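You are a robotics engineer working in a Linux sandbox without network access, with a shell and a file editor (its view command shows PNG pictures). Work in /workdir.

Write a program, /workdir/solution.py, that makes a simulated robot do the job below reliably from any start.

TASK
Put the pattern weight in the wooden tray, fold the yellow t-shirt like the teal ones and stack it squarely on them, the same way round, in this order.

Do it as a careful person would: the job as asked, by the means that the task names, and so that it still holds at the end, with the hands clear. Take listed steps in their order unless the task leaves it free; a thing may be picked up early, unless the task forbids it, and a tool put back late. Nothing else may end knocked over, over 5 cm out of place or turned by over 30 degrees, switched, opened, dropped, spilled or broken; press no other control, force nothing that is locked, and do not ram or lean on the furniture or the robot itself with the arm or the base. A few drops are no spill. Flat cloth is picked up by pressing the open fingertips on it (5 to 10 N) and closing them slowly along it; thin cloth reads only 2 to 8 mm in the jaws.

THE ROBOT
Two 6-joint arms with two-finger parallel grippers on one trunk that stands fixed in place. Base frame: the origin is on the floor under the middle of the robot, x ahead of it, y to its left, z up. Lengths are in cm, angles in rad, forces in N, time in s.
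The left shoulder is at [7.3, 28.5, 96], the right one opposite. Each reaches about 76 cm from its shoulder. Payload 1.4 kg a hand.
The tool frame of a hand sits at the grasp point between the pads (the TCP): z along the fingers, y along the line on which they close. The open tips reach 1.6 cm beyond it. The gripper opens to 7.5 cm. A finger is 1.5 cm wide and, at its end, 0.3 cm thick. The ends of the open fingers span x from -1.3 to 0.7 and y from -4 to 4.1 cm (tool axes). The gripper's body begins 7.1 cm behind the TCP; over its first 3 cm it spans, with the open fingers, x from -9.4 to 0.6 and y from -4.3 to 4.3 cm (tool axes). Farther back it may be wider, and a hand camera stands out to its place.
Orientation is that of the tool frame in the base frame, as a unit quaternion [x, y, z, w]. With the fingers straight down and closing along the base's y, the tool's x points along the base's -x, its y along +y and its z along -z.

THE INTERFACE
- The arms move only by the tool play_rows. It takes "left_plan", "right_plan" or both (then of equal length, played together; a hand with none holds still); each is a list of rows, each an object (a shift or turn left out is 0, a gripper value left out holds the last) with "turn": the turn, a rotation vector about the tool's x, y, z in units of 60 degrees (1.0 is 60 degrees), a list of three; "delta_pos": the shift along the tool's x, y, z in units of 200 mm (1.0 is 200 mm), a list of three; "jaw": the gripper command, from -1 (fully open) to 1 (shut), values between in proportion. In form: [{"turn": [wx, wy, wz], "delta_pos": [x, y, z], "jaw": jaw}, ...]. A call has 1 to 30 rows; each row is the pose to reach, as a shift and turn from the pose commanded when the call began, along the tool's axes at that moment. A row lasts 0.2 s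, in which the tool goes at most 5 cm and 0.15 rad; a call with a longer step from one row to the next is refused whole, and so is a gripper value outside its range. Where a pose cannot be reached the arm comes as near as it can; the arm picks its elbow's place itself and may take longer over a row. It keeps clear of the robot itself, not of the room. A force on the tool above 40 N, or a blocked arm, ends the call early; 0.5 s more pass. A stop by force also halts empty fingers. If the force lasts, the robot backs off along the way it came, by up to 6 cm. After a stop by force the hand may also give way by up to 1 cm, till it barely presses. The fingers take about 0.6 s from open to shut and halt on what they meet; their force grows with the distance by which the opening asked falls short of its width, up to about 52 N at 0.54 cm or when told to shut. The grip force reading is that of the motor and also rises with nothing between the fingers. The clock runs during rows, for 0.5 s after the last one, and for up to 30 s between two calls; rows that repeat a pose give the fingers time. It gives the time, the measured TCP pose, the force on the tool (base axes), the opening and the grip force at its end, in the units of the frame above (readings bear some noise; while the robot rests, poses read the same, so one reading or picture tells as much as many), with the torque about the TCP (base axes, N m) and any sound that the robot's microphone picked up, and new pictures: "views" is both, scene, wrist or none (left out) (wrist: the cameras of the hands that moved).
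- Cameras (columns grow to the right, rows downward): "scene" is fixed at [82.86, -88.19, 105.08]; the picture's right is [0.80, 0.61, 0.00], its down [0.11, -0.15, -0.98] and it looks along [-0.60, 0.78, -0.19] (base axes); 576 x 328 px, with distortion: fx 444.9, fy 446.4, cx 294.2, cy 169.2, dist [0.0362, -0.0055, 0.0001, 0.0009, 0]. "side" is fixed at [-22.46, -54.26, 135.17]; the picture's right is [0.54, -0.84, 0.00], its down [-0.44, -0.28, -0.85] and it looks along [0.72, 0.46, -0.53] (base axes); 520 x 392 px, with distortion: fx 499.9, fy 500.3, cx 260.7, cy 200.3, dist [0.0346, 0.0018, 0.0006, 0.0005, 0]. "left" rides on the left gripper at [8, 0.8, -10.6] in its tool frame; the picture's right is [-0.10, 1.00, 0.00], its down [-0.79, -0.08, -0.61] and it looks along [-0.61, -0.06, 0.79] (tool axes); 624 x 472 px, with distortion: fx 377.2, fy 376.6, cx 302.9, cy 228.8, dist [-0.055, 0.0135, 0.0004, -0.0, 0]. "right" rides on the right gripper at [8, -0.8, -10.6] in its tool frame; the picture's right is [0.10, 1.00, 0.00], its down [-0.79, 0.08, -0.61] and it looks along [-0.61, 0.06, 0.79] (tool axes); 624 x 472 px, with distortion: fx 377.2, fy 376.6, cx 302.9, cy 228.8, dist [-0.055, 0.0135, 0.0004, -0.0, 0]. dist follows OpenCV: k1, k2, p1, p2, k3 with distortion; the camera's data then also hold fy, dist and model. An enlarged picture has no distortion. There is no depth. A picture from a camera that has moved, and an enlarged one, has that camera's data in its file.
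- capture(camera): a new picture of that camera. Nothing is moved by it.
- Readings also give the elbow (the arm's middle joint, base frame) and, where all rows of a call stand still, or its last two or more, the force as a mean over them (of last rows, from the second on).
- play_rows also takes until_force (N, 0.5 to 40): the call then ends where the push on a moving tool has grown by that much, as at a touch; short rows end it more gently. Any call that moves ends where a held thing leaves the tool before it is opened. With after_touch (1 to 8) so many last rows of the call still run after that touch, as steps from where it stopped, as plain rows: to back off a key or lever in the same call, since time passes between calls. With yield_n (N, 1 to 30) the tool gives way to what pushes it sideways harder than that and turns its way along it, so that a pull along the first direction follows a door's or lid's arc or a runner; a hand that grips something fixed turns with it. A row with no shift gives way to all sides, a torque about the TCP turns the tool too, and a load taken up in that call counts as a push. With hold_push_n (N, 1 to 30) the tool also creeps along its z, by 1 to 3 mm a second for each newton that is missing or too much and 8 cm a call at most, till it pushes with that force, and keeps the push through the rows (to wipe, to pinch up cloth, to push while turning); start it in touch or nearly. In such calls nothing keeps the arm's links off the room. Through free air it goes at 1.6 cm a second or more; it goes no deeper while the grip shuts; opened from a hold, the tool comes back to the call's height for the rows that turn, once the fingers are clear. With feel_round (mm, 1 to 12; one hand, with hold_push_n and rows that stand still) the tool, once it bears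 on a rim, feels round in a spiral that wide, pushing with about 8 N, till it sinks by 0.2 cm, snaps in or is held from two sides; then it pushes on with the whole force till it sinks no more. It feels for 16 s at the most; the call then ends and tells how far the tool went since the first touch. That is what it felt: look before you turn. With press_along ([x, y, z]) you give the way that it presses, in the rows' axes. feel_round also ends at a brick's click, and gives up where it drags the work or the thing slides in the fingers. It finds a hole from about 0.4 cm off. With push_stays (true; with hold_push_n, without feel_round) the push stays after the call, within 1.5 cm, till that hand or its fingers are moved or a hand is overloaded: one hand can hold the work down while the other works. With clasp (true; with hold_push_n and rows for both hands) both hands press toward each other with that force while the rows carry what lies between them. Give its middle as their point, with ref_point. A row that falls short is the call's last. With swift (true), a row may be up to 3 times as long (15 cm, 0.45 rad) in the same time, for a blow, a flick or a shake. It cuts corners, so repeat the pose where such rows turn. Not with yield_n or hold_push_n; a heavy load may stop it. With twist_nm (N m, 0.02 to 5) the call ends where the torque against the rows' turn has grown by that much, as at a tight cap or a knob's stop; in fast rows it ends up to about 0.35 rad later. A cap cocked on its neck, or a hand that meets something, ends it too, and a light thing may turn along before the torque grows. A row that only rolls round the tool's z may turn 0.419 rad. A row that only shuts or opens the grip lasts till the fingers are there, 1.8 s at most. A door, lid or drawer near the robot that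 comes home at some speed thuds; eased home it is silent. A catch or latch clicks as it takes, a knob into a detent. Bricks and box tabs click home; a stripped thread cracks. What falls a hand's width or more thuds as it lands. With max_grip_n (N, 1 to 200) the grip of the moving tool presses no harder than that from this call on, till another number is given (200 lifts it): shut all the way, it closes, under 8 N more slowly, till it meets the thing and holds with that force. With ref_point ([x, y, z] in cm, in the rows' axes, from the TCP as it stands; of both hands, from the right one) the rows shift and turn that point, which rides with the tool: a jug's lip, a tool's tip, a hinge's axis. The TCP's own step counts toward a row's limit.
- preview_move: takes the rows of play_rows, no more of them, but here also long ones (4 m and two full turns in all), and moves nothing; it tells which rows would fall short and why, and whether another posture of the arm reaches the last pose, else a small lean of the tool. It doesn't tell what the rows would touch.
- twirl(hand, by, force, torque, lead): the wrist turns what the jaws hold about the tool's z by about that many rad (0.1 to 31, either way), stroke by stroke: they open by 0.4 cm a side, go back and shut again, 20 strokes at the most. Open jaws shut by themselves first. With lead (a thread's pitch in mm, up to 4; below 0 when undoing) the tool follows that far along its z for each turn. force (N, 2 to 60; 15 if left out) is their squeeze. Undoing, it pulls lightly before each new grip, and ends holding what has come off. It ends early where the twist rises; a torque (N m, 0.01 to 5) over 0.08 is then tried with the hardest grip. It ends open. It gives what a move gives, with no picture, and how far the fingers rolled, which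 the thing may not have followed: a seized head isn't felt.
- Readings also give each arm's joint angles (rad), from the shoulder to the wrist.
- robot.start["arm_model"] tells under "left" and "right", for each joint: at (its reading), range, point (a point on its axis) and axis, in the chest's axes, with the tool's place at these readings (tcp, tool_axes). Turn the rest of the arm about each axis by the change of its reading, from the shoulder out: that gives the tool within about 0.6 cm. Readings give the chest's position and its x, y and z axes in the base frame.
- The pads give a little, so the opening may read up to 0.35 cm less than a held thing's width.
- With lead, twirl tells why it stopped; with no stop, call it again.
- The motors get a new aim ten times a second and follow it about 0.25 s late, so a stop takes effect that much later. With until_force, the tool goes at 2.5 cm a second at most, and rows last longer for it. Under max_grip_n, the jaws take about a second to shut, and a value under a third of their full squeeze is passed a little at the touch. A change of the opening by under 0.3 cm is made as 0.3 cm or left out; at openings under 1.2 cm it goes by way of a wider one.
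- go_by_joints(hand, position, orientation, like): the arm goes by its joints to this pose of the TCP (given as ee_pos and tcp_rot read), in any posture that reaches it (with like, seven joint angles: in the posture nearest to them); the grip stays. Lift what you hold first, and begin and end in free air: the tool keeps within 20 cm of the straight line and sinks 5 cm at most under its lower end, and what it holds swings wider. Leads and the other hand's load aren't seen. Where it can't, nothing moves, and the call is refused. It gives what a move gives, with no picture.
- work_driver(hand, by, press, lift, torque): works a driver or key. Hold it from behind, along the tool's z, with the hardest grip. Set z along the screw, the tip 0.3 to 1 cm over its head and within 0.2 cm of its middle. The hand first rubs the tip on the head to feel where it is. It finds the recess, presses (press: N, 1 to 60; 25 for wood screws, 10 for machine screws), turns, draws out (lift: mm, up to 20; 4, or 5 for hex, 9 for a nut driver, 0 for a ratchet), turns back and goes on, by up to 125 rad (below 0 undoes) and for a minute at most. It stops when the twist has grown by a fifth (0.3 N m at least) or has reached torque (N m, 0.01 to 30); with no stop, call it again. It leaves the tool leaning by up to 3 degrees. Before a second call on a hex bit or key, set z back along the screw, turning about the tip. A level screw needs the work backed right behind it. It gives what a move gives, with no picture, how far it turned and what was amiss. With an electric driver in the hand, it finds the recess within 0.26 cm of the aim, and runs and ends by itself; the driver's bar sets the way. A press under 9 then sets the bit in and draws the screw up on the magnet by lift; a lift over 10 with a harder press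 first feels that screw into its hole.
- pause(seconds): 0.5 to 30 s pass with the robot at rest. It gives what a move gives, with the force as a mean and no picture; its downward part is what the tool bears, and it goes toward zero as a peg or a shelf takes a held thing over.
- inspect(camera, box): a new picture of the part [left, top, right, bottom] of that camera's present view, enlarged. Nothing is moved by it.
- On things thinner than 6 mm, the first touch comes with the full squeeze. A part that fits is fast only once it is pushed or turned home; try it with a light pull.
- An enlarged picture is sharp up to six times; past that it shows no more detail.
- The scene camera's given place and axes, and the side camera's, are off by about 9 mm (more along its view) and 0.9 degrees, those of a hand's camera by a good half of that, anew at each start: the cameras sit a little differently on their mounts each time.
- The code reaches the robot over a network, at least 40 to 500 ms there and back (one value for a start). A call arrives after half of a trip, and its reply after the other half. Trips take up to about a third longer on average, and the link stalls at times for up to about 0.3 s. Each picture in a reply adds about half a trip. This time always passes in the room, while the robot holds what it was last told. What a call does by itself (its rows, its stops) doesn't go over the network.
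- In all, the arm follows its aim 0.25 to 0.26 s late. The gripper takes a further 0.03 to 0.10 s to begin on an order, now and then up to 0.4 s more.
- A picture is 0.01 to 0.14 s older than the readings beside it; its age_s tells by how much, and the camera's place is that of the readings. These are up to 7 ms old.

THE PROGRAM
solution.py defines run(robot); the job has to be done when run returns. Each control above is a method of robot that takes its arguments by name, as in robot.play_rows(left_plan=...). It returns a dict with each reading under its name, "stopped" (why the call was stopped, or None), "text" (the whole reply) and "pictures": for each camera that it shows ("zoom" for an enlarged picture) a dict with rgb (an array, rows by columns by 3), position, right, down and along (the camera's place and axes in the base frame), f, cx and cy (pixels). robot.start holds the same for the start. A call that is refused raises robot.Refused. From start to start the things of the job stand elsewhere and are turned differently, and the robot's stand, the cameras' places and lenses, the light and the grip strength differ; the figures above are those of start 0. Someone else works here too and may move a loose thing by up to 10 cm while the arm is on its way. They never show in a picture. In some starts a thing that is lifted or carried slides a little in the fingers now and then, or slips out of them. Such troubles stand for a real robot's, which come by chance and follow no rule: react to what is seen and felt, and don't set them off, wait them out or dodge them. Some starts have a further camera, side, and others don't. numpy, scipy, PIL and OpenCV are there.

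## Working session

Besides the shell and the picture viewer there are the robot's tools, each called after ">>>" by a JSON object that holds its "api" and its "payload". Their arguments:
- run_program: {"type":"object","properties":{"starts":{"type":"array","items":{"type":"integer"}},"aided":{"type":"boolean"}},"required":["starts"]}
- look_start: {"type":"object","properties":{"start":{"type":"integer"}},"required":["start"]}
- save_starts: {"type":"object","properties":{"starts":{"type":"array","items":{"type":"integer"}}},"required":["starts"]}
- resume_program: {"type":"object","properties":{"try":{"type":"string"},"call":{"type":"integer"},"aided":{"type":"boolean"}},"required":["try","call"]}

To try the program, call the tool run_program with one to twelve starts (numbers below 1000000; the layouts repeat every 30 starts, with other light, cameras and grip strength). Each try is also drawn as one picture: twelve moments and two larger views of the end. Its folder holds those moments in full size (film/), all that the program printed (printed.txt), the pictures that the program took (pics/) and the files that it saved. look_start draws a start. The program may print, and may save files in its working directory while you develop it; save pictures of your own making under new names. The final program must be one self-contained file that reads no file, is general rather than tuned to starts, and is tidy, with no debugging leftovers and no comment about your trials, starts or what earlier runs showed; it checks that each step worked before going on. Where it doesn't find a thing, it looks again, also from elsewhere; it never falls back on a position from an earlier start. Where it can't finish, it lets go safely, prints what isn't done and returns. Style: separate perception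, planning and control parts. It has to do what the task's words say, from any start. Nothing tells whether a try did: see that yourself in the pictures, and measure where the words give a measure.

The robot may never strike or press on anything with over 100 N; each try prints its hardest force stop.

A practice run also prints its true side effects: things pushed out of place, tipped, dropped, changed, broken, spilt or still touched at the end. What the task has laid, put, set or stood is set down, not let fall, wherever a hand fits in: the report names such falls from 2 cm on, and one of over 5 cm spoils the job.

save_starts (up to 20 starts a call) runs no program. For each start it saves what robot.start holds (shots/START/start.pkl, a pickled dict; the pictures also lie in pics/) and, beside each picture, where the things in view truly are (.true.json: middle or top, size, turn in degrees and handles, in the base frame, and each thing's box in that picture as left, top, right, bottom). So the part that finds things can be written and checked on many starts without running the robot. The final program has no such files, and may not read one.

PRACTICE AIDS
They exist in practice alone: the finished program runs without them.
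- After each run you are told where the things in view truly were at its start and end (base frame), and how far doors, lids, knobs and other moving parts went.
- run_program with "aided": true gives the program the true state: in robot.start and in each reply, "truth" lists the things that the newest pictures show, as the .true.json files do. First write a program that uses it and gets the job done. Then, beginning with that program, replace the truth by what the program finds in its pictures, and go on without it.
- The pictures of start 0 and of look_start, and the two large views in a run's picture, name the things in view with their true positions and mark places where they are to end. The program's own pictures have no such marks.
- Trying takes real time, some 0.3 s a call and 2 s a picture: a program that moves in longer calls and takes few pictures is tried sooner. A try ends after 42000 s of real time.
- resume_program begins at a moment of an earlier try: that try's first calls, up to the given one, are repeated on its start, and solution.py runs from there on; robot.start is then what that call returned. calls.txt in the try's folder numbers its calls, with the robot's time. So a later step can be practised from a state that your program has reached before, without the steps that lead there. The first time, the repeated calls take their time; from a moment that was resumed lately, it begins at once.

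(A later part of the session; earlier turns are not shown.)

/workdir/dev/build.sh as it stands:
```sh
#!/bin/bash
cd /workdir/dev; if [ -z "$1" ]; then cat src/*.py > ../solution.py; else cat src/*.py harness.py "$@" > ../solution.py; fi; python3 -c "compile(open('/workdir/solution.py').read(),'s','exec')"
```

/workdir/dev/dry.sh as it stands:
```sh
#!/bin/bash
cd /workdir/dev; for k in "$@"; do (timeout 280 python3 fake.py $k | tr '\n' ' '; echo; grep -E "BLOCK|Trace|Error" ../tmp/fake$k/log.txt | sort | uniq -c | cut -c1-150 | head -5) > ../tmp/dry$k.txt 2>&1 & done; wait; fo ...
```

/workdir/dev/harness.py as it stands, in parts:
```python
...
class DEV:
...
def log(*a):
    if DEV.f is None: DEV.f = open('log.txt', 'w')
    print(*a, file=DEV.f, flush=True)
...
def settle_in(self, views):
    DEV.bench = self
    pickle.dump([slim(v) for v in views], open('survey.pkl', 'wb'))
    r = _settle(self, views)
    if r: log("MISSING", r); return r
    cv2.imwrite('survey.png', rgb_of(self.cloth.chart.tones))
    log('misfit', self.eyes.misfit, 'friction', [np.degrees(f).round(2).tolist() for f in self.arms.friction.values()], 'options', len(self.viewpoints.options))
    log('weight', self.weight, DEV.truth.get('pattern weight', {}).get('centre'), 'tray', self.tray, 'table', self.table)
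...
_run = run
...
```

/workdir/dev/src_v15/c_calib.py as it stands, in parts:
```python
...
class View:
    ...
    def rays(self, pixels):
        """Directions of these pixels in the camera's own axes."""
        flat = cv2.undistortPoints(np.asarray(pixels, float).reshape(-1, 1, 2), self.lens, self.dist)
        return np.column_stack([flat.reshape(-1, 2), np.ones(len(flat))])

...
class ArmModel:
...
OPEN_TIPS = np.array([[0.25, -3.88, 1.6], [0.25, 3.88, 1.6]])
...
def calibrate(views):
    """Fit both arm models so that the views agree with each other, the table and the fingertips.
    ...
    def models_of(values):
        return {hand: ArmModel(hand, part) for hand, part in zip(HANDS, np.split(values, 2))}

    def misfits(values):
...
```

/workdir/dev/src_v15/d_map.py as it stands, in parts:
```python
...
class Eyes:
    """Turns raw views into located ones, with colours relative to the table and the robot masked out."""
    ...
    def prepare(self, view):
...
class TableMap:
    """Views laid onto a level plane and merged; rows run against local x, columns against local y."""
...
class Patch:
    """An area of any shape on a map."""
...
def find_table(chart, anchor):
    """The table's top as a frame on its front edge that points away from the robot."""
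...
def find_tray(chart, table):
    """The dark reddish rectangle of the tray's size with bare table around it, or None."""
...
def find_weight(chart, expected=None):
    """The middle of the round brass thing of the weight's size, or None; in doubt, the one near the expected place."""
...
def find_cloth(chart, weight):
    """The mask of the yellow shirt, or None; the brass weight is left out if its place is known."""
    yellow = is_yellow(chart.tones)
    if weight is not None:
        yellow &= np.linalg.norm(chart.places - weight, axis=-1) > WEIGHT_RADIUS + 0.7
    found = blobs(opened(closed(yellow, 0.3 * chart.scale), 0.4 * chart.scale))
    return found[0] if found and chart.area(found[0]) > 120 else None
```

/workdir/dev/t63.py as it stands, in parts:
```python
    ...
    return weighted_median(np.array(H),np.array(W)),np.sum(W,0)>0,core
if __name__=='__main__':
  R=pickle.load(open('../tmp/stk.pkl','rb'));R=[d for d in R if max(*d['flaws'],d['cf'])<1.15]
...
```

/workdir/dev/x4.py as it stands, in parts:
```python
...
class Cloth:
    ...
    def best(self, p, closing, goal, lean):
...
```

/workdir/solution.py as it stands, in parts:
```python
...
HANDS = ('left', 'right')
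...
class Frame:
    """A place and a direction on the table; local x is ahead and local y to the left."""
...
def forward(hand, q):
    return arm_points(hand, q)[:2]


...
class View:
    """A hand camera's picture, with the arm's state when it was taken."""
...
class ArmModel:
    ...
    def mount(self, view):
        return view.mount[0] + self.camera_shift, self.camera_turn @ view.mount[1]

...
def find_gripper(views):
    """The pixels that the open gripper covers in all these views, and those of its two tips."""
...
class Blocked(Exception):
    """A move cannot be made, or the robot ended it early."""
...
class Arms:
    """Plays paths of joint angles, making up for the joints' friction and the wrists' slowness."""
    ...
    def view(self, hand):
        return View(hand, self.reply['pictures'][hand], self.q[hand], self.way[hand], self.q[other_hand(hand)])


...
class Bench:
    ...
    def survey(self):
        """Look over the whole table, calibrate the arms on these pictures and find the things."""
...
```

```bash
cd /workdir/dev; ./build.sh; md5sum ../solution.py; cd ../runs; for d in 054_*; do echo == $d; head -3 $d/printed.txt; grep -E "^(PLAN|PILE|SITE)" $d/log.txt | cut -c1-110; done
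```

```text
495ea1915962e6bdc47b08b90544aab6  ../solution.py
== 054_start203
Stopped: the yellow t-shirt would not lie flat.
Not done: folding the yellow t-shirt neatly and stacking it.
Traceback (most recent call last):
SITE [29.  28.5] -30 table [16.6 16.3] 44 [(array([18.1, 49. ]), 44, array([14.3, 12.6])), (array([71. ,  0.9]
PLAN [70.4  1. ] 46 miss 7.2 [('rDRAW', 2.5, 0.0, 10.0)] 1
PILE [71.1 -6.6] 49 [18.7 17.3] t(70.9 -6.6 50) 0(70.8 -5.7 47)
PLAN [71.1 -6.6] 49 miss 1.2 [] 0
PILE [70.6 -6.8] 49 [18.6 16.9] t(70.9 -6.6 50) 0(70.8 -5.7 47)
PLAN [70.6 -6.8] 49 miss 9.4 [('rDRAW', 0.75, 0.0, 6.0)] 2
PILE [67.8 -3.2] 26 [18.8 17. ] t(67.6 -3.1 27) 0(67.6 -2.7 24)
PLAN [67.8 -3.2] 26 miss 8.0 [('r', 0.0, 4.0, 4.5)] 1
PILE [71.4 -1. ] 45 [18.6 17.3] t(71.3 -0.9 46) 0(71.2 -0.2 43)
PLAN [71.4 -1. ] 45 miss 1.3 [] 0
== 054_start304
Stopped: the yellow t-shirt would not lie flat.
Not done: folding the yellow t-shirt neatly and stacking it.
Traceback (most recent call last):
SITE [29. 27.] -30 table [15.9 15.6] 44 [(array([16.5, 49. ]), 44, array([15.2, 12.8])), (array([67.6,  2.1]),
PLAN [67.1  2.2] 76 miss 9.1 [('rDRAW', 2.25, 0.0, 14.0)] 1
PILE [ 70.  -12.4] 77 [18.9 17.7] t(71.2 -12.1 78) 0(70.8 -11.7 76)
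PILE [ 69.8 -12.5] 78 [18.6 18.1] t(71.2 -12.1 78) 0(70.8 -11.7 76)
PLAN [ 69.8 -12.5] 78 miss 18.1 [('rDRAW', 0.25, 0.0, 14.0)] 1
PILE [67.1 -1.5] 54 [18.5 17.7] t(68.7 -1.0 56) 0(68.3 -0.1 53)
PLAN [67.1 -1.5] 54 miss 7.1 [('r', 0.0, 4.0, 3.0)] 1
PILE [67.9  0.2] 62 [18.5 17.8] t(69.4 0.6 64) 0(68.9 1.5 61)
PLAN [67.9  0.2] 62 miss 3.6 [('r', 0.0, 4.0, 1.5)] 1
PILE [68.1  0.8] 64 [18.5 17.8] t(69.6 1.4 66) 0(69.0 1.9 62)
PLAN [68.1  0.8] 64 miss 2.5 [('r', 0.0, 2.6, 1.5)] 1
PILE [68.3  1.3] 65 [18.5 17.7] t(69.7 1.8 66) 0(69.2 2.4 63)
PLAN [68.3  1.3] 65 miss 2.1 [] 0
== 054_start317
Stopped: the yellow t-shirt would not lie flat.
Not done: folding the yellow t-shirt neatly and stacking it.
Traceback (most recent call last):
SITE [ 31.  -34.5] 40 table [ 15.7 -15.7] -45 [(array([64.1,  1.3]), 135, array([18.9, 12.3])), (array([ 25.7,
PLAN [ 25.8 -53.5] -7 miss 1.6 [('r', 3.0, 0.0, 3.0)] 1
PILE [ 25.5 -56.5] -8 [18.8 17.5] t(27.2 -57.0 -6) 0(27.2 -56.9 -9)
== 054_start334
Stopped: the yellow t-shirt would not lie flat.
Not done: folding the yellow t-shirt neatly and stacking it.
Traceback (most recent call last):
SITE [33. 39.] -50 table [23.4 16.7] 36 [(array([19.6, 51.9]), 41, array([15.2, 12.6])), (array([67.8,  2.6]),
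PLAN [63.7  4.4] 60 miss 8.7 [('l', 3.0, -4.0, 4.5)] 1
PILE [69.5 -0. ] 58 [18.2 17.5] t(71.1 0.4 63) 0(70.7 1.3 60)
PLAN [69.5 -0. ] 58 miss 3.5 [] 0
PILE [65.   1.7] 47 [18.2 16.4] t(71.1 0.4 63) 0(70.7 1.3 60)
PLAN [65.   1.7] 47 miss 4.5 [('r', 0.0, 4.0, 1.5)] 1
PILE [65.   1.5] 47 [17.5 16.5] t(71.1 0.4 63) 0(70.7 1.3 60)
PLAN [65.   1.5] 47 miss 4.7 [('r', 0.0, 4.0, 1.5)] 1
PILE [64.3  0.7] 47 [15.5 16.1] t(71.1 0.4 63) 0(70.7 1.3 60)
PLAN [64.3  0.7] 47 miss 5.6 [('r', 0.0, 4.0, 3.0)] 1
PILE [65.   1.2] 47 [17.  16.3] t(71.1 0.4 63) 0(70.7 1.3 60)
PLAN [65.   1.2] 47 miss 5.2 [('r', 0.0, 4.0, 1.5)] 1
PILE [64.8  1.2] 47 [16.8 16.3] t(71.1 0.4 63) 0(70.7 1.3 60)
PLAN [64.8  1.2] 47 miss 5.0 [('r', 0.0, 4.0, 1.5)] 1
PILE [65.1  1.7] 48 [17.9 16.8] t(71.1 0.4 63) 0(70.7 1.3 60)
PLAN [65.1  1.7] 48 miss 4.4 [('r', 0.0, 4.0, 1.5)] 1
PILE [64.7  1.1] 47 [16.4 16.2] t(71.1 0.4 63) 0(70.7 1.3 60)
PLAN [64.7  1.1] 47 miss 5.2 [('r', 0.0, 4.0, 3.0)] 1
PILE [64.9  1.2] 47 [16.7 16.3] t(71.1 0.4 63) 0(70.7 1.3 60)
PLAN [64.9  1.2] 47 miss 5.0 [('r', 0.0, 4.0, 1.5)] 1
PILE [64.5  0.8] 47 [15.5 16.2] t(71.1 0.4 63) 0(70.7 1.3 60)
PLAN [64.5  0.8] 47 miss 5.5 [('r', 0.0, 4.0, 3.0)] 1
PILE [64.9  1.4] 47 [16.9 16.1] t(71.1 0.4 63) 0(70.7 1.3 60)
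PLAN [64.9  1.4] 47 miss 4.9 [('r', 0.0, 4.0, 1.5)] 1
PILE [65.   1.4] 47 [17.  16.2] t(71.1 0.4 63) 0(70.7 1.3 60)
PLAN [65.   1.4] 47 miss 4.9 [('r', 0.0, 4.0, 1.5)] 1
PILE [64.7  1.2] 47 [16.3 16.1] t(71.1 0.4 63) 0(70.7 1.3 60)
PLAN [64.7  1.2] 47 miss 5.2 [('r', 0.0, 4.0, 3.0)] 1
PILE [65.   1.7] 47 [17.8 16.6] t(71.1 0.4 63) 0(70.7 1.3 60)
PLAN [65.   1.7] 47 miss 4.4 [('r', 0.0, 4.0, 1.5)] 1
PILE [64.9  1.2] 47 [16.9 16.1] t(71.1 0.4 63) 0(70.7 1.3 60)
PLAN [64.9  1.2] 47 miss 5.1 [('r', 0.0, 4.0, 1.5)] 1
PILE [64.5  0.8] 47 [15.5 16.3] t(71.1 0.4 63) 0(70.7 1.3 60)
PLAN [64.5  0.8] 47 miss 5.6 [('r', 0.0, 4.0, 3.0)] 1
PILE [64.4  0.7] 47 [15.5 16.1] t(71.1 0.4 63) 0(70.7 1.3 60)
PLAN [64.4  0.7] 47 miss 5.6 [('r', 0.0, 4.0, 3.0)] 1
PILE [65.   1.7] 47 [17.7 16.4] t(71.1 0.4 63) 0(70.7 1.3 60)
PLAN [65.   1.7] 47 miss 4.5 [('r', 0.0, 4.0, 1.5)] 1
PILE [64.7  1.1] 47 [16.2 16.2] t(71.1 0.4 63) 0(70.7 1.3 60)
PLAN [64.7  1.1] 47 miss 5.2 [('r', 0.0, 4.0, 3.0)] 1
PILE [64.9  1.3] 47 [16.8 16.2] t(71.1 0.4 63) 0(70.7 1.3 60)
```

```bash
cd /workdir/dev; grep -h "^misfit" ../runs/054_*/log.txt | cut -c1-30; ./build.sh y7.py; ./dry.sh 0 4; ./build.sh; cp -r src src_v16; md5sum ../solution.py; grep -c -E "DEV|harness|pickle|truth|open\(" ../solution.py; awk 'length>132' ../solution.py | wc -l; python3 -m pyflakes ../solution.py 2>&1 | head -3; grep -n "print(" ../solution.py; tail -12 ../solution.py
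```

```text
misfit 0.5332899388469411 fric
misfit 0.5398393037310077 fric
misfit 0.555216786056989 frict
misfit 8.809903087896005 frict
Not done: folding the yellow t-shirt neatly and stacking it. real 49 0 473.79999999999995 
^^^^^^^^^^^^^^^^^^^   File "/workdir/solution.py", line 2587, in take     if r['time_s'] > DEV.cap: raise TimeoutError('cap')                               ^^^^^^^^^^^^^^^^^^^^^^^^^ TimeoutError: cap  real 134 4 2300.3999999999955 
      1     if r['time_s'] > DEV.cap: raise TimeoutError('cap')
      1 TimeoutError: cap
      1 Traceback (most recent call last):
495ea1915962e6bdc47b08b90544aab6  ../solution.py
0
0
python3.13: No module named pyflakes
2562:            print(f'Stopped: {trouble}.')
2564:    print(f'Not done: {"; ".join(left)}.' if left else 'Done.')
        arms.rest()


def run(robot):
    job = Job(robot)
    for part in (job.run, job.restore_pile, job.withdraw):
        try:
            part()
        except (Unfinished, Blocked, robot.Refused) as trouble:
            print(f'Stopped: {trouble}.')
    left = job.left_undone()
    print(f'Not done: {"; ".join(left)}.' if left else 'Done.')
```

View /workdir/runs/054_start334/survey.png

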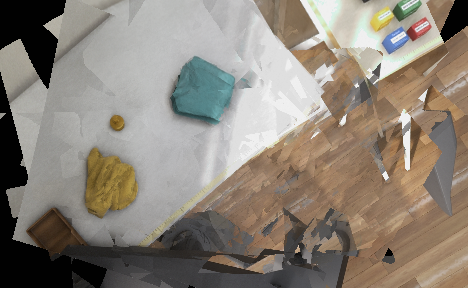

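```bash
cd /workdir/dev; cat src/c_calib.py; grep -n "def survey" -A48 src/h_job.py; grep -h "^misfit" ../runs/0[3-5]*/log.txt | awk '{printf "%.2f\n",$2}' | sort -n | tail -8 | tr '\n' ' '; grep -h "^misfit" ../runs/0[3-5]*/log.txt | wc -l; grep -l "survey.pkl" *.py | head; grep -c SITE ../tmp/fake4/log.txt; grep -E "^PLAN" ../tmp/fake4/log.txt | wc -l
```

```text
# ======================================================================================
# Perception: pictures and calibration
# ======================================================================================

class View:
    """A hand camera's picture, with the arm's state when it was taken."""

    def __init__(self, hand, picture, q, way, other_q):
        self.hand, self.q, self.way, self.other_q, self.rgb = hand, q, way, other_q, picture['rgb']
        self.tones = self.free = None
        self.lens = np.array([[picture['f'], 0, picture['cx']],
                              [0, picture.get('fy', picture['f']), picture['cy']], [0, 0, 1.0]])
        self.dist = np.asarray(picture.get('dist', np.zeros(5)), float)
        place, axes = forward(hand, q)
        u, _, v = np.linalg.svd(np.stack([picture['right'], picture['down'], picture['along']], 1))
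        self.mount = axes.T @ (picture['position'] - place), axes.T @ u @ v
        self.place, self.axes = np.asarray(picture['position'], float), u @ v

    def rays(self, pixels):
        """Directions of these pixels in the camera's own axes."""
        flat = cv2.undistortPoints(np.asarray(pixels, float).reshape(-1, 1, 2), self.lens, self.dist)
        return np.column_stack([flat.reshape(-1, 2), np.ones(len(flat))])

    def on_plane(self, pixels, height):
        """Where these pixels lie on a level plane so far above the table."""
        return meet_plane(self.place, self.rays(pixels) @ self.axes.T, height)

    def project(self, points):
        local = (np.asarray(points, float) - self.place) @ self.axes
        x, y = (np.clip(local[..., i] / np.maximum(local[..., 2], 1e-3), -1.5, 1.5) for i in (0, 1))
        k1, k2, p1, p2 = self.dist[:4]
        r2 = x * x + y * y
        gain = 1 + k1 * r2 + k2 * r2 * r2
        column = x * gain + 2 * p1 * x * y + p2 * (r2 + 2 * x * x)
        row = y * gain + p1 * (r2 + 2 * y * y) + 2 * p2 * x * y
        return np.stack([self.lens[0, 2] + self.lens[0, 0] * column, self.lens[1, 2] + self.lens[1, 1] * row], -1)


def meet_plane(origins, directions, height):
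    run = (TABLE_Z + height - origins[..., 2]) / np.minimum(directions[..., 2], -1e-3)
    return origins[..., :2] + run[..., None] * directions[..., :2]


class ArmModel:
    """How an arm and its camera truly stand, given what the motors read."""
    SPREAD = np.array([0.05] * 6 + [0.005] * 6 + [0.01] * 3 + [0.5] * 3 + [1.5] * 3)
    USUAL_PLAY = np.radians([0.15, 0.12, 0.03, 0.1, 0.25, 0.47])

    def __init__(self, hand, values=np.zeros(len(SPREAD))):
        self.hand = hand
        self.offset, play, turn, self.camera_shift, self.shift = np.split(values * self.SPREAD, [6, 12, 15, 18])
        self.play = self.USUAL_PLAY + play
        self.camera_turn = rot_vec(turn)

    def tool(self, q, way):
        place, axes = forward(self.hand, q + self.offset - self.play * way)
        return place + self.shift, axes

    def joints(self, place, axes):
        """The readings at which the tool is truly at this pose, the gears' play aside."""
        return inverse(self.hand, place - self.shift, axes) - self.offset

    def mount(self, view):
        return view.mount[0] + self.camera_shift, self.camera_turn @ view.mount[1]

    def camera(self, view):
        place, axes = self.tool(view.q, view.way)
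        shift, turn = self.mount(view)
        return place + axes @ shift, axes @ turn

    def locate(self, view):
        view.place, view.axes = self.camera(view)
        return view


OPEN_TIPS = np.array([[0.25, -3.88, 1.6], [0.25, 3.88, 1.6]])


def find_gripper(views):
    """The pixels that the open gripper covers in all these views, and those of its two tips."""
    greys = [cv2.cvtColor(view.rgb, cv2.COLOR_RGB2GRAY).astype(np.float32) for view in views]
    usual = np.percentile([grey / np.percentile(grey, 75) for grey in greys], 70, axis=0)
    labels, _ = ndimage.label(ndimage.binary_opening(usual < 0.62))
    mask = np.isin(labels, [label for label in np.unique(labels[-1]) if label])
    middle = int(views[0].lens[0, 2])
    tips = []
    for first, half in ((0, mask[:, :middle]), (middle, mask[:, middle:])):
        top = int(np.argmax(half.sum(1) >= 3))
        tips.append((first + np.nonzero(half[top:top + 3])[1].mean(), top))
    return mask, np.array(tips)


def match_views(views, grippers):
    """Matching features: the two views' numbers, both rays, and whether it looks like bare table."""
    sift = cv2.SIFT_create(nfeatures=2000, contrastThreshold=0.008)
    features = []
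    for view in views:
        free = ~ndimage.binary_dilation(grippers[view.hand], iterations=8)
        keys, marks = sift.detectAndCompute(cv2.cvtColor(view.rgb, cv2.COLOR_RGB2GRAY), free.astype(np.uint8))
        pixels = np.array([key.pt for key in keys]) - 0.25
        colour = cv2.blur(view.rgb, (9, 9))[pixels[:, 1].astype(int), pixels[:, 0].astype(int)] + 8.0
        usual = np.median(view.rgb[free], axis=0) + 8.0
        bare = (np.ptp(np.log(colour / usual), axis=1) < 0.3) & (colour[:, 1] > 0.6 * usual[1])
        features.append((view.rays(pixels), np.sqrt(marks / marks.sum(1, keepdims=True)), bare,
                         view.on_plane(pixels, 1.0).astype(np.float32)))
    rng, found = np.random.default_rng(0), []
    for i, j in itertools.combinations(range(len(views)), 2):
        (rays_a, marks_a, bare_a, spots_a), (rays_b, marks_b, bare_b, spots_b) = features[i], features[j]
        likeness = marks_a @ marks_b.T
        a, b = np.arange(len(likeness)), likeness.argmax(1)
        best = likeness[a, b]
        likeness[a, b] = 0
        good = (1 - best < 0.64 * (1 - likeness.max(1))) & (np.linalg.norm(spots_a - spots_b[b], axis=1) < 14)
        a, b = a[good], b[good]
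        if len(a) < 12:
            continue
        _, inliers = cv2.findEssentialMat(rays_a[a, :2], rays_b[b, :2], np.eye(3), cv2.RANSAC, 0.999, 0.003)
        if inliers is None or inliers.sum() < 10:
            continue
        a, b = a[inliers.ravel() > 0], b[inliers.ravel() > 0]
        bare = bare_a[a] & bare_b[b]
        for group in (np.flatnonzero(bare), np.flatnonzero(~bare)):
            found += [(i, j, rays_a[a[k]], rays_b[b[k]], bare[k]) for k in rng.permutation(group)[:15]]
    return [np.array(column) for column in zip(*found)]


def calibrate(views):
    """Fit both arm models so that the views agree with each other, the table and the fingertips.

    Gives the models, the gripper masks and the typical misfit in pixels.
    """
    own = {hand: [view for view in views if view.hand == hand] for hand in HANDS}
    grippers, tips = {}, {}
    for hand in HANDS:
        grippers[hand], pixels = find_gripper(own[hand])
        tips[hand] = own[hand][0].rays(pixels)[:, :2]
    first, second, rays_a, rays_b, bare = match_views(views, grippers)
    focal, matches = views[0].lens[0, 0], len(first) + bare.sum()

    def models_of(values):
        return {hand: ArmModel(hand, part) for hand, part in zip(HANDS, np.split(values, 2))}

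    def misfits(values):
        models = models_of(values)
        places, axes = map(np.array, zip(*(models[view.hand].camera(view) for view in views)))
        a, b = np.einsum('nij,nj->ni', axes[first], rays_a), np.einsum('nij,nj->ni', axes[second], rays_b)
        base = places[second] - places[first]
        normal_a, normal_b = np.cross(base, a), np.cross(base, b)
        across = (normal_a * b).sum(1) / np.sqrt((normal_a ** 2 + normal_b ** 2).sum(1))
        apart = meet_plane(places[first], a, 0.0) - meet_plane(places[second], b, 0.0)
        along = (apart * base[:, :2]).sum(1) / np.linalg.norm(base[:, :2], axis=1) / 90.0
        fingers = []
        for hand in HANDS:
            shift, turn = models[hand].mount(own[hand][0])
            local = (OPEN_TIPS - shift) @ turn
            fingers.append((local[:, :2] / local[:, 2:] - tips[hand]).ravel())
        return np.concatenate([focal * across, focal * along[bare], focal * np.concatenate(fingers) / 1.5, values])

    values = np.zeros(2 * len(ArmModel.SPREAD))
    for step in range(16):
        now = misfits(values)
        slopes = np.column_stack([(misfits(values + 1e-3 * e) - now) / 1e-3 for e in np.eye(len(values))])
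        scale = max(1.0, 20 * 0.7 ** step)
        weights = np.ones(len(now))
        weights[:matches] = 0.1 / (scale ** 2 + now[:matches] ** 2)
        values -= np.linalg.solve(slopes.T @ (slopes * weights[:, None]), slopes.T @ (weights * now))
    return models_of(values), grippers, float(np.median(np.abs(misfits(values)[:len(first)])))
15:    def survey(self):
16-        """Look over the whole table, calibrate the arms on these pictures and find the things."""
17-        arms, views = self.arms, []
18-        arms.rest()
19-        for swing in (0, -14, 8):
20-            for postures in SURVEY:
21-                goals = {hand: mirrored(hand, np.add(posture, (swing, 0, 0, 0, 0, 0))) for hand, posture in zip(HANDS, postures)}
22-                arms.travel(goals, JAW_OPEN, settle=4, views='wrist')
23-                arms.learn_friction()
24-                views += [arms.view(hand) for hand in HANDS]
25-            arms.rest()
26-            missing = self.settle_in(views)
27-            if not missing:
28-                return
29-        raise Unfinished(f'{missing} is not to be seen')
30-
31-    def settle_in(self, views):
32-        """Find the things in these views; gives the name of one that they do not show."""
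33-        self.eyes = Eyes(views)
34-        self.reach = self.arms.reach = Reach(self.eyes.models)
35-        chart = TableMap([self.eyes.prepare(view) for view in views], Frame(np.array([50.0, -8.0]), 0.0), (96, 156), 3, 1.0)
36-        self.weight = find_weight(chart)
37-        cloth, teal = find_cloth(chart, self.weight), find_teal(chart)
38-        if cloth is None or teal is None:
39-            return 'the yellow t-shirt' if cloth is None else 'the teal pile'
40-        self.cloth, self.pile = Patch(chart, cloth), fit_box(chart.outline(teal))
41-        self.table = find_table(chart, self.cloth.middle)
42-        self.tray = find_tray(chart, self.table)
43-        if self.tray is None:
44-            return 'the wooden tray'
45-        self.viewpoints = Viewpoints(self.eyes, self.has_room)
46-        return None
47-
48-    def has_room(self, points):
49-        """Whether these points of a hand stay over the part of the table that is in use, and off the trunk."""
50-        local = self.table.local(points[:, :2])
51-        ends = self.table.local([self.tray.frame.origin, self.pile.frame.origin])[:, 1]
52-        return bool(local[:, 0].max() < 55 and ends.min() - 30 < local[:, 1].min() and local[:, 1].max() < ends.max() + 20
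53-                    and points[:, 0].min() > 14)
54-
55-    def keep_clear(self, of_pile):
56-        """Have the grippers' bodies and cameras kept off the tray with its weight, and perhaps off the pile."""
57-        weight = Box(Frame(self.weight, 0.0), np.full(2, 2 * WEIGHT_RADIUS))
58-        self.reach.obstacles = [(self.tray, TRAY_RIM), (weight, TRAY_FLOOR + WEIGHT_HEIGHT)] + [(self.pile, PILE_HEIGHT)] * of_pile
59-
60-    def grip_place(self, wanted, depth, room):
61-        """The nearest place so deep within the cloth that is on the table, with so much room from the tray and the pile."""
62-        places = self.cloth.chart.places
63-        free = (self.table.local(places)[..., 0] > 1.2) & (self.tray.distance(places) > room) & (self.pile.distance(places) > room)
0.69 0.70 0.71 0.74 0.75 6.07 8.52 8.81 116
fallback_037.py
harness.py
mkstate.py
sv.py
t15.py
t35.py
t37.py
7
38
```

```bash
cd /workdir/dev; cat > t_cal.py <<'EOF'
import pickle,sys,time,numpy as np,cv2
exec(open('/workdir/solution.py').read())
def load(d):
    out=[]
    for s in pickle.load(open(f'/workdir/runs/{d}/survey.pkl','rb')):
        v=View.__new__(View); v.__dict__.update(s); v.rgb=cv2.imdecode(s['jpg'],1); v.tones=v.free=None
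        p,a=forward(v.hand,v.q); v.place,v.axes=p+a@v.mount[0],a@v.mount[1]; out.append(v)
    return out
if __name__=='__main__':
  rows=[]
  for d in ('054_start334','054_start304'):
    V=load(d); row=[]
    for h in HANDS:
        own=[v for v in V if v.hand==h]; m,t=find_gripper(own); print(d,h,t.round(1).tolist(),m.mean().round(3))
        g=[cv2.cvtColor(v.rgb,cv2.COLOR_RGB2GRAY).astype(np.float32) for v in own]; u=np.percentile([x/np.percentile(x,75) for x in g],70,axis=0)
        im=np.repeat(np.clip(u*200,0,255).astype(np.uint8)[...,None],3,2); im[m^ndimage.binary_erosion(m,iterations=2)]=(0,0,255); row.append(im)
    rows.append(np.hstack(row))
  cv2.imwrite('/workdir/tmp/grip334.png',cv2.resize(np.vstack(rows),None,fx=.7,fy=.7))
EOF
timeout 60 python3 t_cal.py
```

```text
054_start334 left [[181.6, 201.0], [389.3, 182.0]] 0.261
054_start334 right [[240.7, 376.0], [389.6, 203.0]] 0.117
054_start304 left [[202.3, 207.0], [398.6, 190.0]] 0.241
054_start304 right [[205.6, 188.0], [422.6, 205.0]] 0.252
```

View /workdir/tmp/grip334.png

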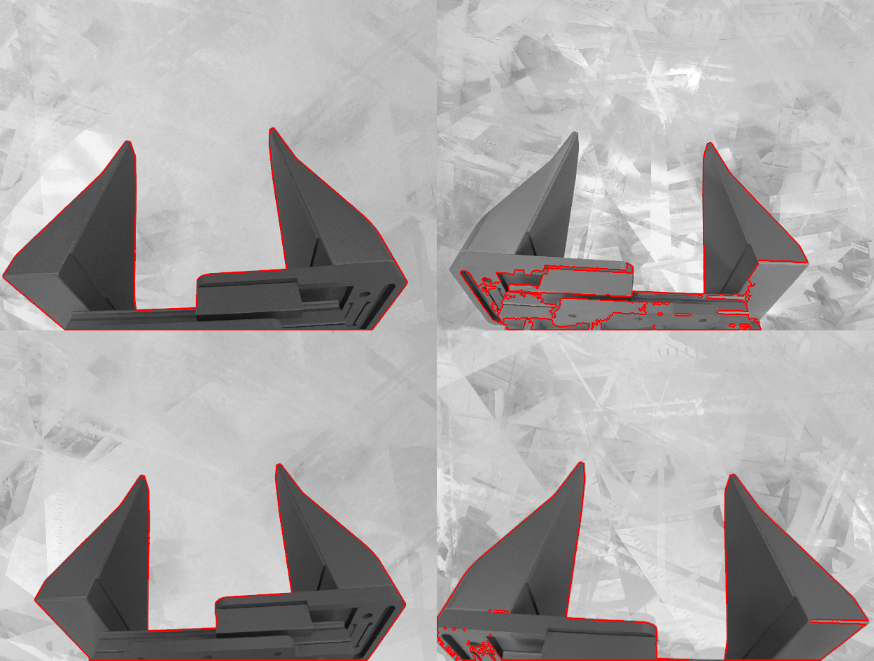

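```bash
cd /workdir/dev; cat > t_cal2.py <<'EOF'
from t_cal import *
import glob,multiprocessing as mp
def outline(greys,middle):
    labels,_=ndimage.label(ndimage.binary_opening(np.percentile(greys,70,axis=0)<0.62))
    mask=np.isin(labels,[l for l in np.unique(labels[-1]) if l]); tips=[]
    for first,half in ((0,mask[:,:middle]),(middle,mask[:,middle:])):
        top=int(np.argmax(half.sum(1)>=3)); tips.append((first+np.nonzero(half[top:top+3])[1].mean(),top))
    return mask,np.array(tips)
def one(d):
    V=load(d); out=[]
    for h in HANDS:
        own=[v for v in V if v.hand==h]
        g=[cv2.cvtColor(v.rgb,cv2.COLOR_RGB2GRAY).astype(np.float32) for v in own]; g=sorted((x/np.percentile(x,75) for x in g),key=lambda x:np.median(x[-60:]))
        local=(OPEN_TIPS-own[0].mount[0])@own[0].mount[1]; exp=local[:,:2]/local[:,2:]; r=[]
        for n in (len(g),5,3):
            m,t=outline(g[:n],int(own[0].lens[0,2])); e=(own[0].rays(t)[:,:2]-exp)*377
            if n==len(g): t0=t
            r+=[np.linalg.norm(e[0]-e[1]),np.abs(e).max(),m.mean(),np.abs(t-t0).max()]
            if d=='054_start334' and h=='right': cv2.imwrite(f'/workdir/tmp/m{n}.png',m*np.uint8(255))
        out.append((d,h,r))
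    return out
if __name__=='__main__':
    D={p.split('start')[1].split('/')[0]:p.split('/')[3] for p in sorted(glob.glob('/workdir/runs/0[3-5]*/survey.pkl'))}
    R=sum(mp.Pool(4).map(one,list(D.values())),[]); np.set_printoptions(precision=2,suppress=True,linewidth=160)
    A=np.array([r for d,h,r in R if '334' not in d]); print(len(D)); print(np.percentile(A,[0,5,50,95,100],axis=0))
    for d,h,r in R:
        if '334' in d or r[2]<0.215 or r[0]>8: print(d,h,np.array(r))
EOF
nproc; OMP_NUM_THREADS=1 timeout 100 python3 t_cal2.py; grep -n "class Eyes" -A40 src/d_map.py src/c_calib.py | cut -d- -f3-
```

```text
2
83
[[  0.21   1.22   0.22   0.     0.21   1.21   0.22   0.     0.35   1.23   0.22   0.  ]
 [  1.11   4.37   0.23   0.     1.07   4.37   0.23   0.     1.14   4.44   0.23   0.  ]
 [  6.18  13.06   0.27   0.     6.29  13.06   0.27   0.2    6.9   13.23   0.27   0.38]
 [ 22.17  25.97   0.3    0.    21.92  25.97   0.3    1.    28.2   34.76   0.32  15.83]
 [ 28.91  35.63   0.33   0.    28.91  35.63   0.33   1.   232.01 190.86   0.34 166.  ]]
035_start0 left [12.86  7.22  0.26  0.   12.81  7.18  0.26  1.   13.22  7.18  0.26  1.  ]
035_start13 right [10.87  9.85  0.28  0.   10.93  9.81  0.29  1.   10.67  9.85  0.29  1.  ]
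035_start18 right [ 8.57 16.5   0.28  0.    8.48 16.51  0.28  0.2   8.57 16.5   0.3   0.  ]
036_start2 right [ 9.3  11.41  0.25  0.    9.3  11.41  0.25  0.    9.3  11.41  0.25  0.  ]
035_start25 left [21.01 11.01  0.27  0.   21.01 11.01  0.27  0.   21.01 11.01  0.27  0.  ]
035_start26 right [12.72  9.94  0.28  0.   12.79 10.04  0.28  0.1  12.79 10.04  0.28  0.1 ]
035_start3 left [17.15 11.33  0.26  0.   16.82 11.    0.26  1.   16.77 10.93  0.26  1.  ]
035_start9 left [ 8.22 11.02  0.27  0.    7.79 11.76  0.27  1.    8.33 11.01  0.27  0.11]
035_start9 right [ 9.28 10.39  0.26  0.    9.59 10.39  0.26  0.31  9.59 10.39  0.26  0.31]
036_start14 left [13.94 35.63  0.33  0.   14.73 35.63  0.33  0.41 14.42 35.63  0.33  0.4 ]
036_start15 right [11.1  12.96  0.3   0.   10.25 12.96  0.3   0.42 10.25 12.96  0.3   0.42]
036_start20 left [24.14 15.1   0.29  0.   24.67 15.62  0.29  0.52 24.89 15.5   0.29  0.4 ]
036_start20 right [15.98 20.58  0.31  0.   15.98 20.58  0.31  0.   15.7  20.58  0.31  0.28]
036_start27 left [20.39 29.81  0.26  0.   20.3  29.81  0.26  0.09 20.3  29.81  0.26  0.09]
036_start27 right [ 9.32 19.49  0.28  0.    9.66 19.84  0.28  0.34  9.7  19.95  0.28  0.45]
036_start28 right [11.97 16.78  0.26  0.   12.14 16.94  0.26  0.16 11.87 16.78  0.26  0.1 ]
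036_start29 left [22.8  28.94  0.25  0.   23.33 29.34  0.25  0.39 23.33 29.34  0.25  0.39]
039_start36 right [14.41 11.02  0.24  0.   14.37 11.02  0.24  1.   14.37 11.02  0.24  1.  ]
037_start37 left [17.54 10.15  0.25  0.   17.36 10.15  0.25  1.   17.54 10.15  0.25  0.  ]
039_start48 left [8.56 8.72 0.24 0.   8.97 8.72 0.24 0.42 8.97 8.72 0.24 0.42]
044_start50 left [ 9.28 16.77  0.29  0.    9.28 16.77  0.29  0.    9.12 16.77  0.29  0.16]
044_start50 right [12.37 13.16  0.27  0.   12.37 13.16  0.27  0.   11.93 12.72  0.28  0.43]
039_start53 left [11.18 10.69  0.24  0.   11.18 10.69  0.23  0.   11.18 10.69  0.22  0.  ]
039_start53 right [ 17.17  12.89   0.27   0.    17.04  12.89   0.27   0.12 181.31 173.87   0.29 153.82]
044_start57 left [12.98 25.98  0.29  0.   12.98 25.98  0.29  0.   12.87 25.98  0.29  0.11]
044_start57 right [ 13.41  19.54   0.28   0.    13.74  19.88   0.28   0.34 107.35  85.13   0.32  82.  ]
037_start59 left [11.86 12.03  0.26  0.   11.86 12.03  0.26  0.   11.86 12.03  0.32  0.  ]
037_start59 right [ 9.72 17.45  0.22  0.    9.72 17.45  0.22  0.   10.72 17.45  0.22  1.  ]
044_start61 right [22.38 24.89  0.25  0.   22.08 25.    0.25  0.41 21.97 24.89  0.25  0.41]
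039_start62 left [ 9.9  26.38  0.32  0.   10.2  26.38  0.32  0.31 10.2  26.38  0.32  0.31]
044_start83 right [10.14  5.35  0.27  0.    9.68  4.98  0.28  0.65  9.68  4.98  0.26  0.65]
044_start115 left [15.69 14.11  0.28  0.   15.89 14.18  0.28  1.   15.89 14.18  0.28  1.  ]
043_start119 left [13.21 11.22  0.28  0.   13.21 11.22  0.28  0.   13.25 11.22  0.28  0.04]
043_start119 right [10.01  6.21  0.24  0.    9.92  6.21  0.24  0.09 10.1   6.21  0.24  0.09]
043_start126 left [16.5  15.9   0.29  0.   16.97 15.84  0.29  0.52 17.03 15.9   0.29  0.52]
043_start127 left [ 8.35 19.43  0.3   0.    8.17 19.43  0.3   0.11  8.58 20.44  0.3   1.  ]
043_start127 right [8.78 6.61 0.25 0.   8.48 6.31 0.25 0.31 8.28 6.1  0.25 0.51]
043_start139 right [10.84 15.56  0.25  0.   10.84 15.56  0.25  0.   10.24 15.24  0.26  1.  ]
044_start156 left [13.76 23.11  0.31  0.   13.76 23.11  0.31  0.   14.26 23.12  0.31  0.51]
046_start160 right [ 8.18 12.05  0.29  0.    8.12 12.05  0.29  0.06  8.12 12.05  0.29  0.06]
045_start161 right [8.57 6.34 0.27 0.   8.56 6.53 0.28 0.19 8.2  6.34 0.3  0.37]
045_start167 right [15.68 14.1   0.3   0.   15.68 14.1   0.3   0.   15.68 14.1   0.3   0.  ]
046_start168 left [19.74 16.24  0.3   0.   19.77 16.24  0.3   0.11 19.77 16.24  0.3   0.11]
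045_start173 left [15.45 17.99  0.31  0.   15.65 17.99  0.29  0.2  15.25 17.99  0.29  0.21]
045_start173 right [14.02 25.89  0.31  0.   14.26 25.89  0.32  1.   14.55 26.9   0.32  1.  ]
045_start182 left [15.39 13.1   0.29  0.   15.5  13.1   0.29  0.11 15.5  13.1   0.29  0.11]
045_start182 right [11.08 15.46  0.24  0.   10.77 15.46  0.24  0.3  11.08 15.46  0.24  0.  ]
045_start183 left [18.51 13.35  0.26  0.   18.31 13.35  0.26  0.2  18.31 13.35  0.32  0.2 ]
046_start184 right [ 10.99  19.33   0.26   0.    11.15  19.49   0.26   0.16 208.86 170.08   0.3  157.  ]
046_start188 left [23.46 17.11  0.27  0.   23.39 17.27  0.27  1.   23.39 17.27  0.27  1.  ]
046_start188 right [25.32 26.72  0.33  0.   25.35 26.89  0.33  1.   24.98 26.44  0.33  1.  ]
046_start179 left [16.62 18.2   0.3   0.   17.02 18.2   0.3   0.31 17.11 18.2   0.3   0.4 ]
046_start179 right [24.59 16.97  0.3   0.   24.82 16.97  0.3   0.4  24.82 16.97  0.3   0.4 ]
046_start191 left [10.47 14.92  0.28  0.   10.57 14.92  0.28  0.1  10.57 14.92  0.28  0.1 ]
046_start191 right [17.79 11.4   0.25  0.   17.79 11.4   0.25  0.   18.07 11.4   0.25  1.  ]
046_start192 right [15.32 18.6   0.25  0.   15.32 18.6   0.25  0.   15.76 19.04  0.26  0.43]
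046_start195 left [18.19 12.47  0.29  0.   18.02 12.47  0.29  0.17 17.63 12.46  0.29  0.56]
046_start197 left [ 8.75 15.95  0.23  0.    8.84 15.95  0.23  0.09  8.75 15.95  0.23  0.  ]
046_start197 right [19.75 13.84  0.3   0.   19.75 13.84  0.3   0.   19.75 13.84  0.31  0.  ]
046_start199 right [10.77 13.96  0.23  0.   10.64 13.75  0.23  1.   10.64 13.75  0.24  1.  ]
048_start200 left [23.82 21.13  0.26  0.   23.79 21.13  0.26  0.03 23.79 21.13  0.26  0.03]
054_start203 right [  8.89  18.59   0.3    0.     9.21  18.59   0.31   0.31 232.01 190.86   0.34 166.  ]
048_start205 left [17.01 18.49  0.3   0.   16.77 18.42  0.3   0.16 16.77 18.42  0.3   0.16]
048_start206 left [16.72 20.29  0.23  0.   16.72 20.29  0.23  0.   16.72 20.29  0.24  0.  ]
048_start207 right [10.32 12.32  0.25  0.   10.6  12.32  0.25  1.   10.23 12.32  0.25  0.09]
048_start209 left [19.1  10.65  0.24  0.   19.4  10.96  0.24  0.3  19.2  10.76  0.33  0.1 ]
048_start209 right [28.55 25.42  0.28  0.   28.77 25.69  0.28  1.   28.77 25.69  0.28  1.  ]
048_start210 left [ 8.69 12.05  0.22  0.    8.48 12.04  0.22  0.21  8.78 12.05  0.22  0.2 ]
048_start210 right [ 8.09 16.51  0.27  0.    8.15 16.55  0.27  0.04  7.58 16.3   0.28  1.  ]
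054_start317 right [28.91 26.16  0.25  0.   28.91 26.16  0.25  0.   28.91 26.16  0.25  0.  ]
052_start330 right [10.04 12.73  0.24  0.   10.04 12.73  0.24  0.   10.   13.16  0.24  1.  ]
054_start334 left [ 5.91 23.42  0.26  0.    5.9  23.2   0.26  0.22  5.72 23.01  0.26  0.41]
054_start334 right [199.2  195.91   0.12   0.    10.16   9.87   0.25 188.   153.23 162.51   0.29 202.  ]
054_start304 right [14.06 22.83  0.25  0.   14.37 22.94  0.26  0.2  67.5  37.77  0.26 45.59]
src/d_map.py:67:class Eyes:
    """Turns raw views into located ones, with colours relative to the table and the robot masked out."""

    def __init__(self, views):
        self.models, self.grippers, self.misfit = calibrate(views)
        for view in views:
            self.models[view.hand].locate(view)
        self.whites = {hand: table_tone([view for view in views if view.hand == hand], self.grippers[hand])
                       for hand in HANDS}
        self.mounts = {view.hand: self.models[view.hand].mount(view) for view in views}
        self.lenses = {view.hand: view.lens for view in views}

    def prepare(self, view):
        self.models[view.hand].locate(view)
        view.tones = log_tones(view.rgb) - self.whites[view.hand]
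        view.tones[view.rgb.min(2) > 215, :2] = 0
        hidden = grown(self.grippers[view.hand], 7).astype(np.uint8)
        other = other_hand(view.hand)
        for centre, radius in zip(arm_balls(other, view.other_q + self.models[other].offset), BALL_RADII):
            ahead = (centre - view.place) @ view.axes[:, 2]
            if ahead > radius:
                cv2.circle(hidden, view.project(centre).astype(int).tolist(), int(view.lens[0, 0] * (radius + 2) / ahead), 1, -1)
        view.free = hidden == 0
        return view


class TableMap:
    """Views laid onto a level plane and merged; rows run against local x, columns against local y."""

    def __init__(self, views, frame, size, scale, height):
        self.views, self.frame, self.scale, self.height = views, frame, scale, height
        self.shape = int(size[0] * scale), int(size[1] * scale)
        self.places = self.world(np.moveaxis(np.indices(self.shape), 0, -1))
        points = np.dstack([self.places, np.full(self.shape, TABLE_Z + height)])
        self.layers, self.weights = map(np.array, zip(*(self.lay(view, points) for view in views)))
        self.seen = self.weights.sum(0) > 0
        self.tones = np.dstack([weighted_median(self.layers[..., k], self.weights) for k in range(3)])
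        self.tones[~self.seen] = (0, 0, -3)

    @staticmethod
    def lay(view, points):
```

```bash
cd /workdir/dev; python3 - <<'EOF'
p='src/c_calib.py'; s=open(p).read()
a=s.index('def find_gripper'); b=s.index('def match_views')
s=s[:a]+'''def dark_shape(greys, middle):
    """The dark shape that rises from the lower edge in most of these pictures, and its top on each side of this column."""
    labels, _ = ndimage.label(ndimage.binary_opening(np.percentile(greys, 70, axis=0) < 0.62))
    mask = np.isin(labels, [label for label in np.unique(labels[-1]) if label])
    tips = []
    for first, half in ((0, mask[:, :middle]), (middle, mask[:, middle:])):
        top = int(np.argmax(half.sum(1) >= 3))
        tips.append((first + np.nonzero(half[top:top + 3])[1].mean(), top))
    return mask, np.array(tips)


def find_gripper(views):
    """The pixels that the open gripper covers, and those of its two tips.

    If what all the views show does not fit the gripper, only those are used in which it stands out best.
    """
    greys = [cv2.cvtColor(view.rgb, cv2.COLOR_RGB2GRAY).astype(np.float32) for view in views]
    greys = sorted((grey / np.percentile(grey, 75) for grey in greys), key=lambda grey: np.median(grey[-60:]))
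    expected = (OPEN_TIPS - views[0].mount[0]) @ views[0].mount[1]
    for count in (len(greys), 5, 7, 4):
        mask, tips = dark_shape(greys[:count], int(views[0].lens[0, 2]))
        if mask.mean() > 0.17 and np.abs(views[0].rays(tips) - expected / expected[:, 2:]).max() < 0.16:
            return mask, tips
    raise Blocked('the fingertips cannot be made out')


'''+s[b:]
s=s.replace('''    Gives the models, the gripper masks and the typical misfit in pixels.
''','''    Gives the models and the gripper masks.
''')
s=s.replace('''    return models_of(values), grippers, float(np.median(np.abs(misfits(values)[:len(first)])))''','''    if np.median(np.abs(misfits(values)[:len(first)])) > MOST_MISFIT_PIXELS:
        raise Blocked('the views do not agree with each other')
    return models_of(values), grippers''')
s=s.replace('''[0.25, 3.88, 1.6]])
''','''[0.25, 3.88, 1.6]])
MOST_MISFIT_PIXELS = 2.5
''')
open(p,'w').write(s)
p='src/d_map.py'; s=open(p).read(); s=s.replace("self.models, self.grippers, self.misfit = calibrate(views)","self.models, self.grippers = calibrate(views)"); open(p,'w').write(s)
p='src/h_job.py'; s=open(p).read()
s=s.replace('''        self.eyes = Eyes(views)
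''','''        try:
            self.eyes = Eyes(views)
        except Blocked:
            return 'where the hands truly are'
''')
open(p,'w').write(s)
p='harness.py'; s=open(p).read(); s=s.replace("log('misfit', self.eyes.misfit, ","log("); open(p,'w').write(s)
EOF
./build.sh; grep -n "eyes.misfit\|self.misfit\b\|calibrate(" ../solution.py; grep -n "^class Blocked" -A2 ../solution.py
cat > t_cal3.py <<'EOF'
from t_cal import *
import t_cal
t_cal.MOST_MISFIT_PIXELS=0.8
for d in ('052_start334','053_start334','054_start334','054_start304'):
    V=load(d); e=Eyes(V); ch=TableMap([e.prepare(v) for v in V],Frame(np.array([50.,-8.]),0.),(96,156),3,1.0)
    w=find_weight(ch); c=Patch(ch,find_cloth(ch,w)); t=find_table(ch,c.middle)
    print(d,'weight',w.round(1),'table',t.origin.round(1),round(math.degrees(t.angle)),'tray',find_tray(ch,t).frame.origin.round(1),flush=True)
EOF
timeout 90 python3 t_cal3.py
cat > y11.py <<'EOF'
_tk = Arms.take
def tk(self, r):
    if time.time() - DEV.t0 > 560: raise TimeoutError('real cap')
    _tk(self, r)
Arms.take = tk
def run(robot):
    _run(robot)
    raise RuntimeError('partial test only')
EOF
```

```text
344:def calibrate(views):
457:        self.models, self.grippers = calibrate(views)
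968:class Blocked(Exception):
969-    """A move cannot be made, or the robot ended it early."""
970-
052_start334 weight [55.3 30. ] table [16.6 15.5] 43 tray [16.7 48.7]
053_start334 weight [55.7 30. ] table [16.  15.5] 44 tray [16.8 48.8]
054_start334 weight [55.3 30. ] table [17.1 15.7] 42 tray [16.7 48.7]
054_start304 weight [55.7 30. ] table [15.9 15.6] 44 tray [16.5 49. ]
```

```bash
cd /workdir/dev; cp -r src src_v17; sed -i 's/> 560/> 840/' y11.py; ./build.sh y11.py
```

```text
(no output)
```

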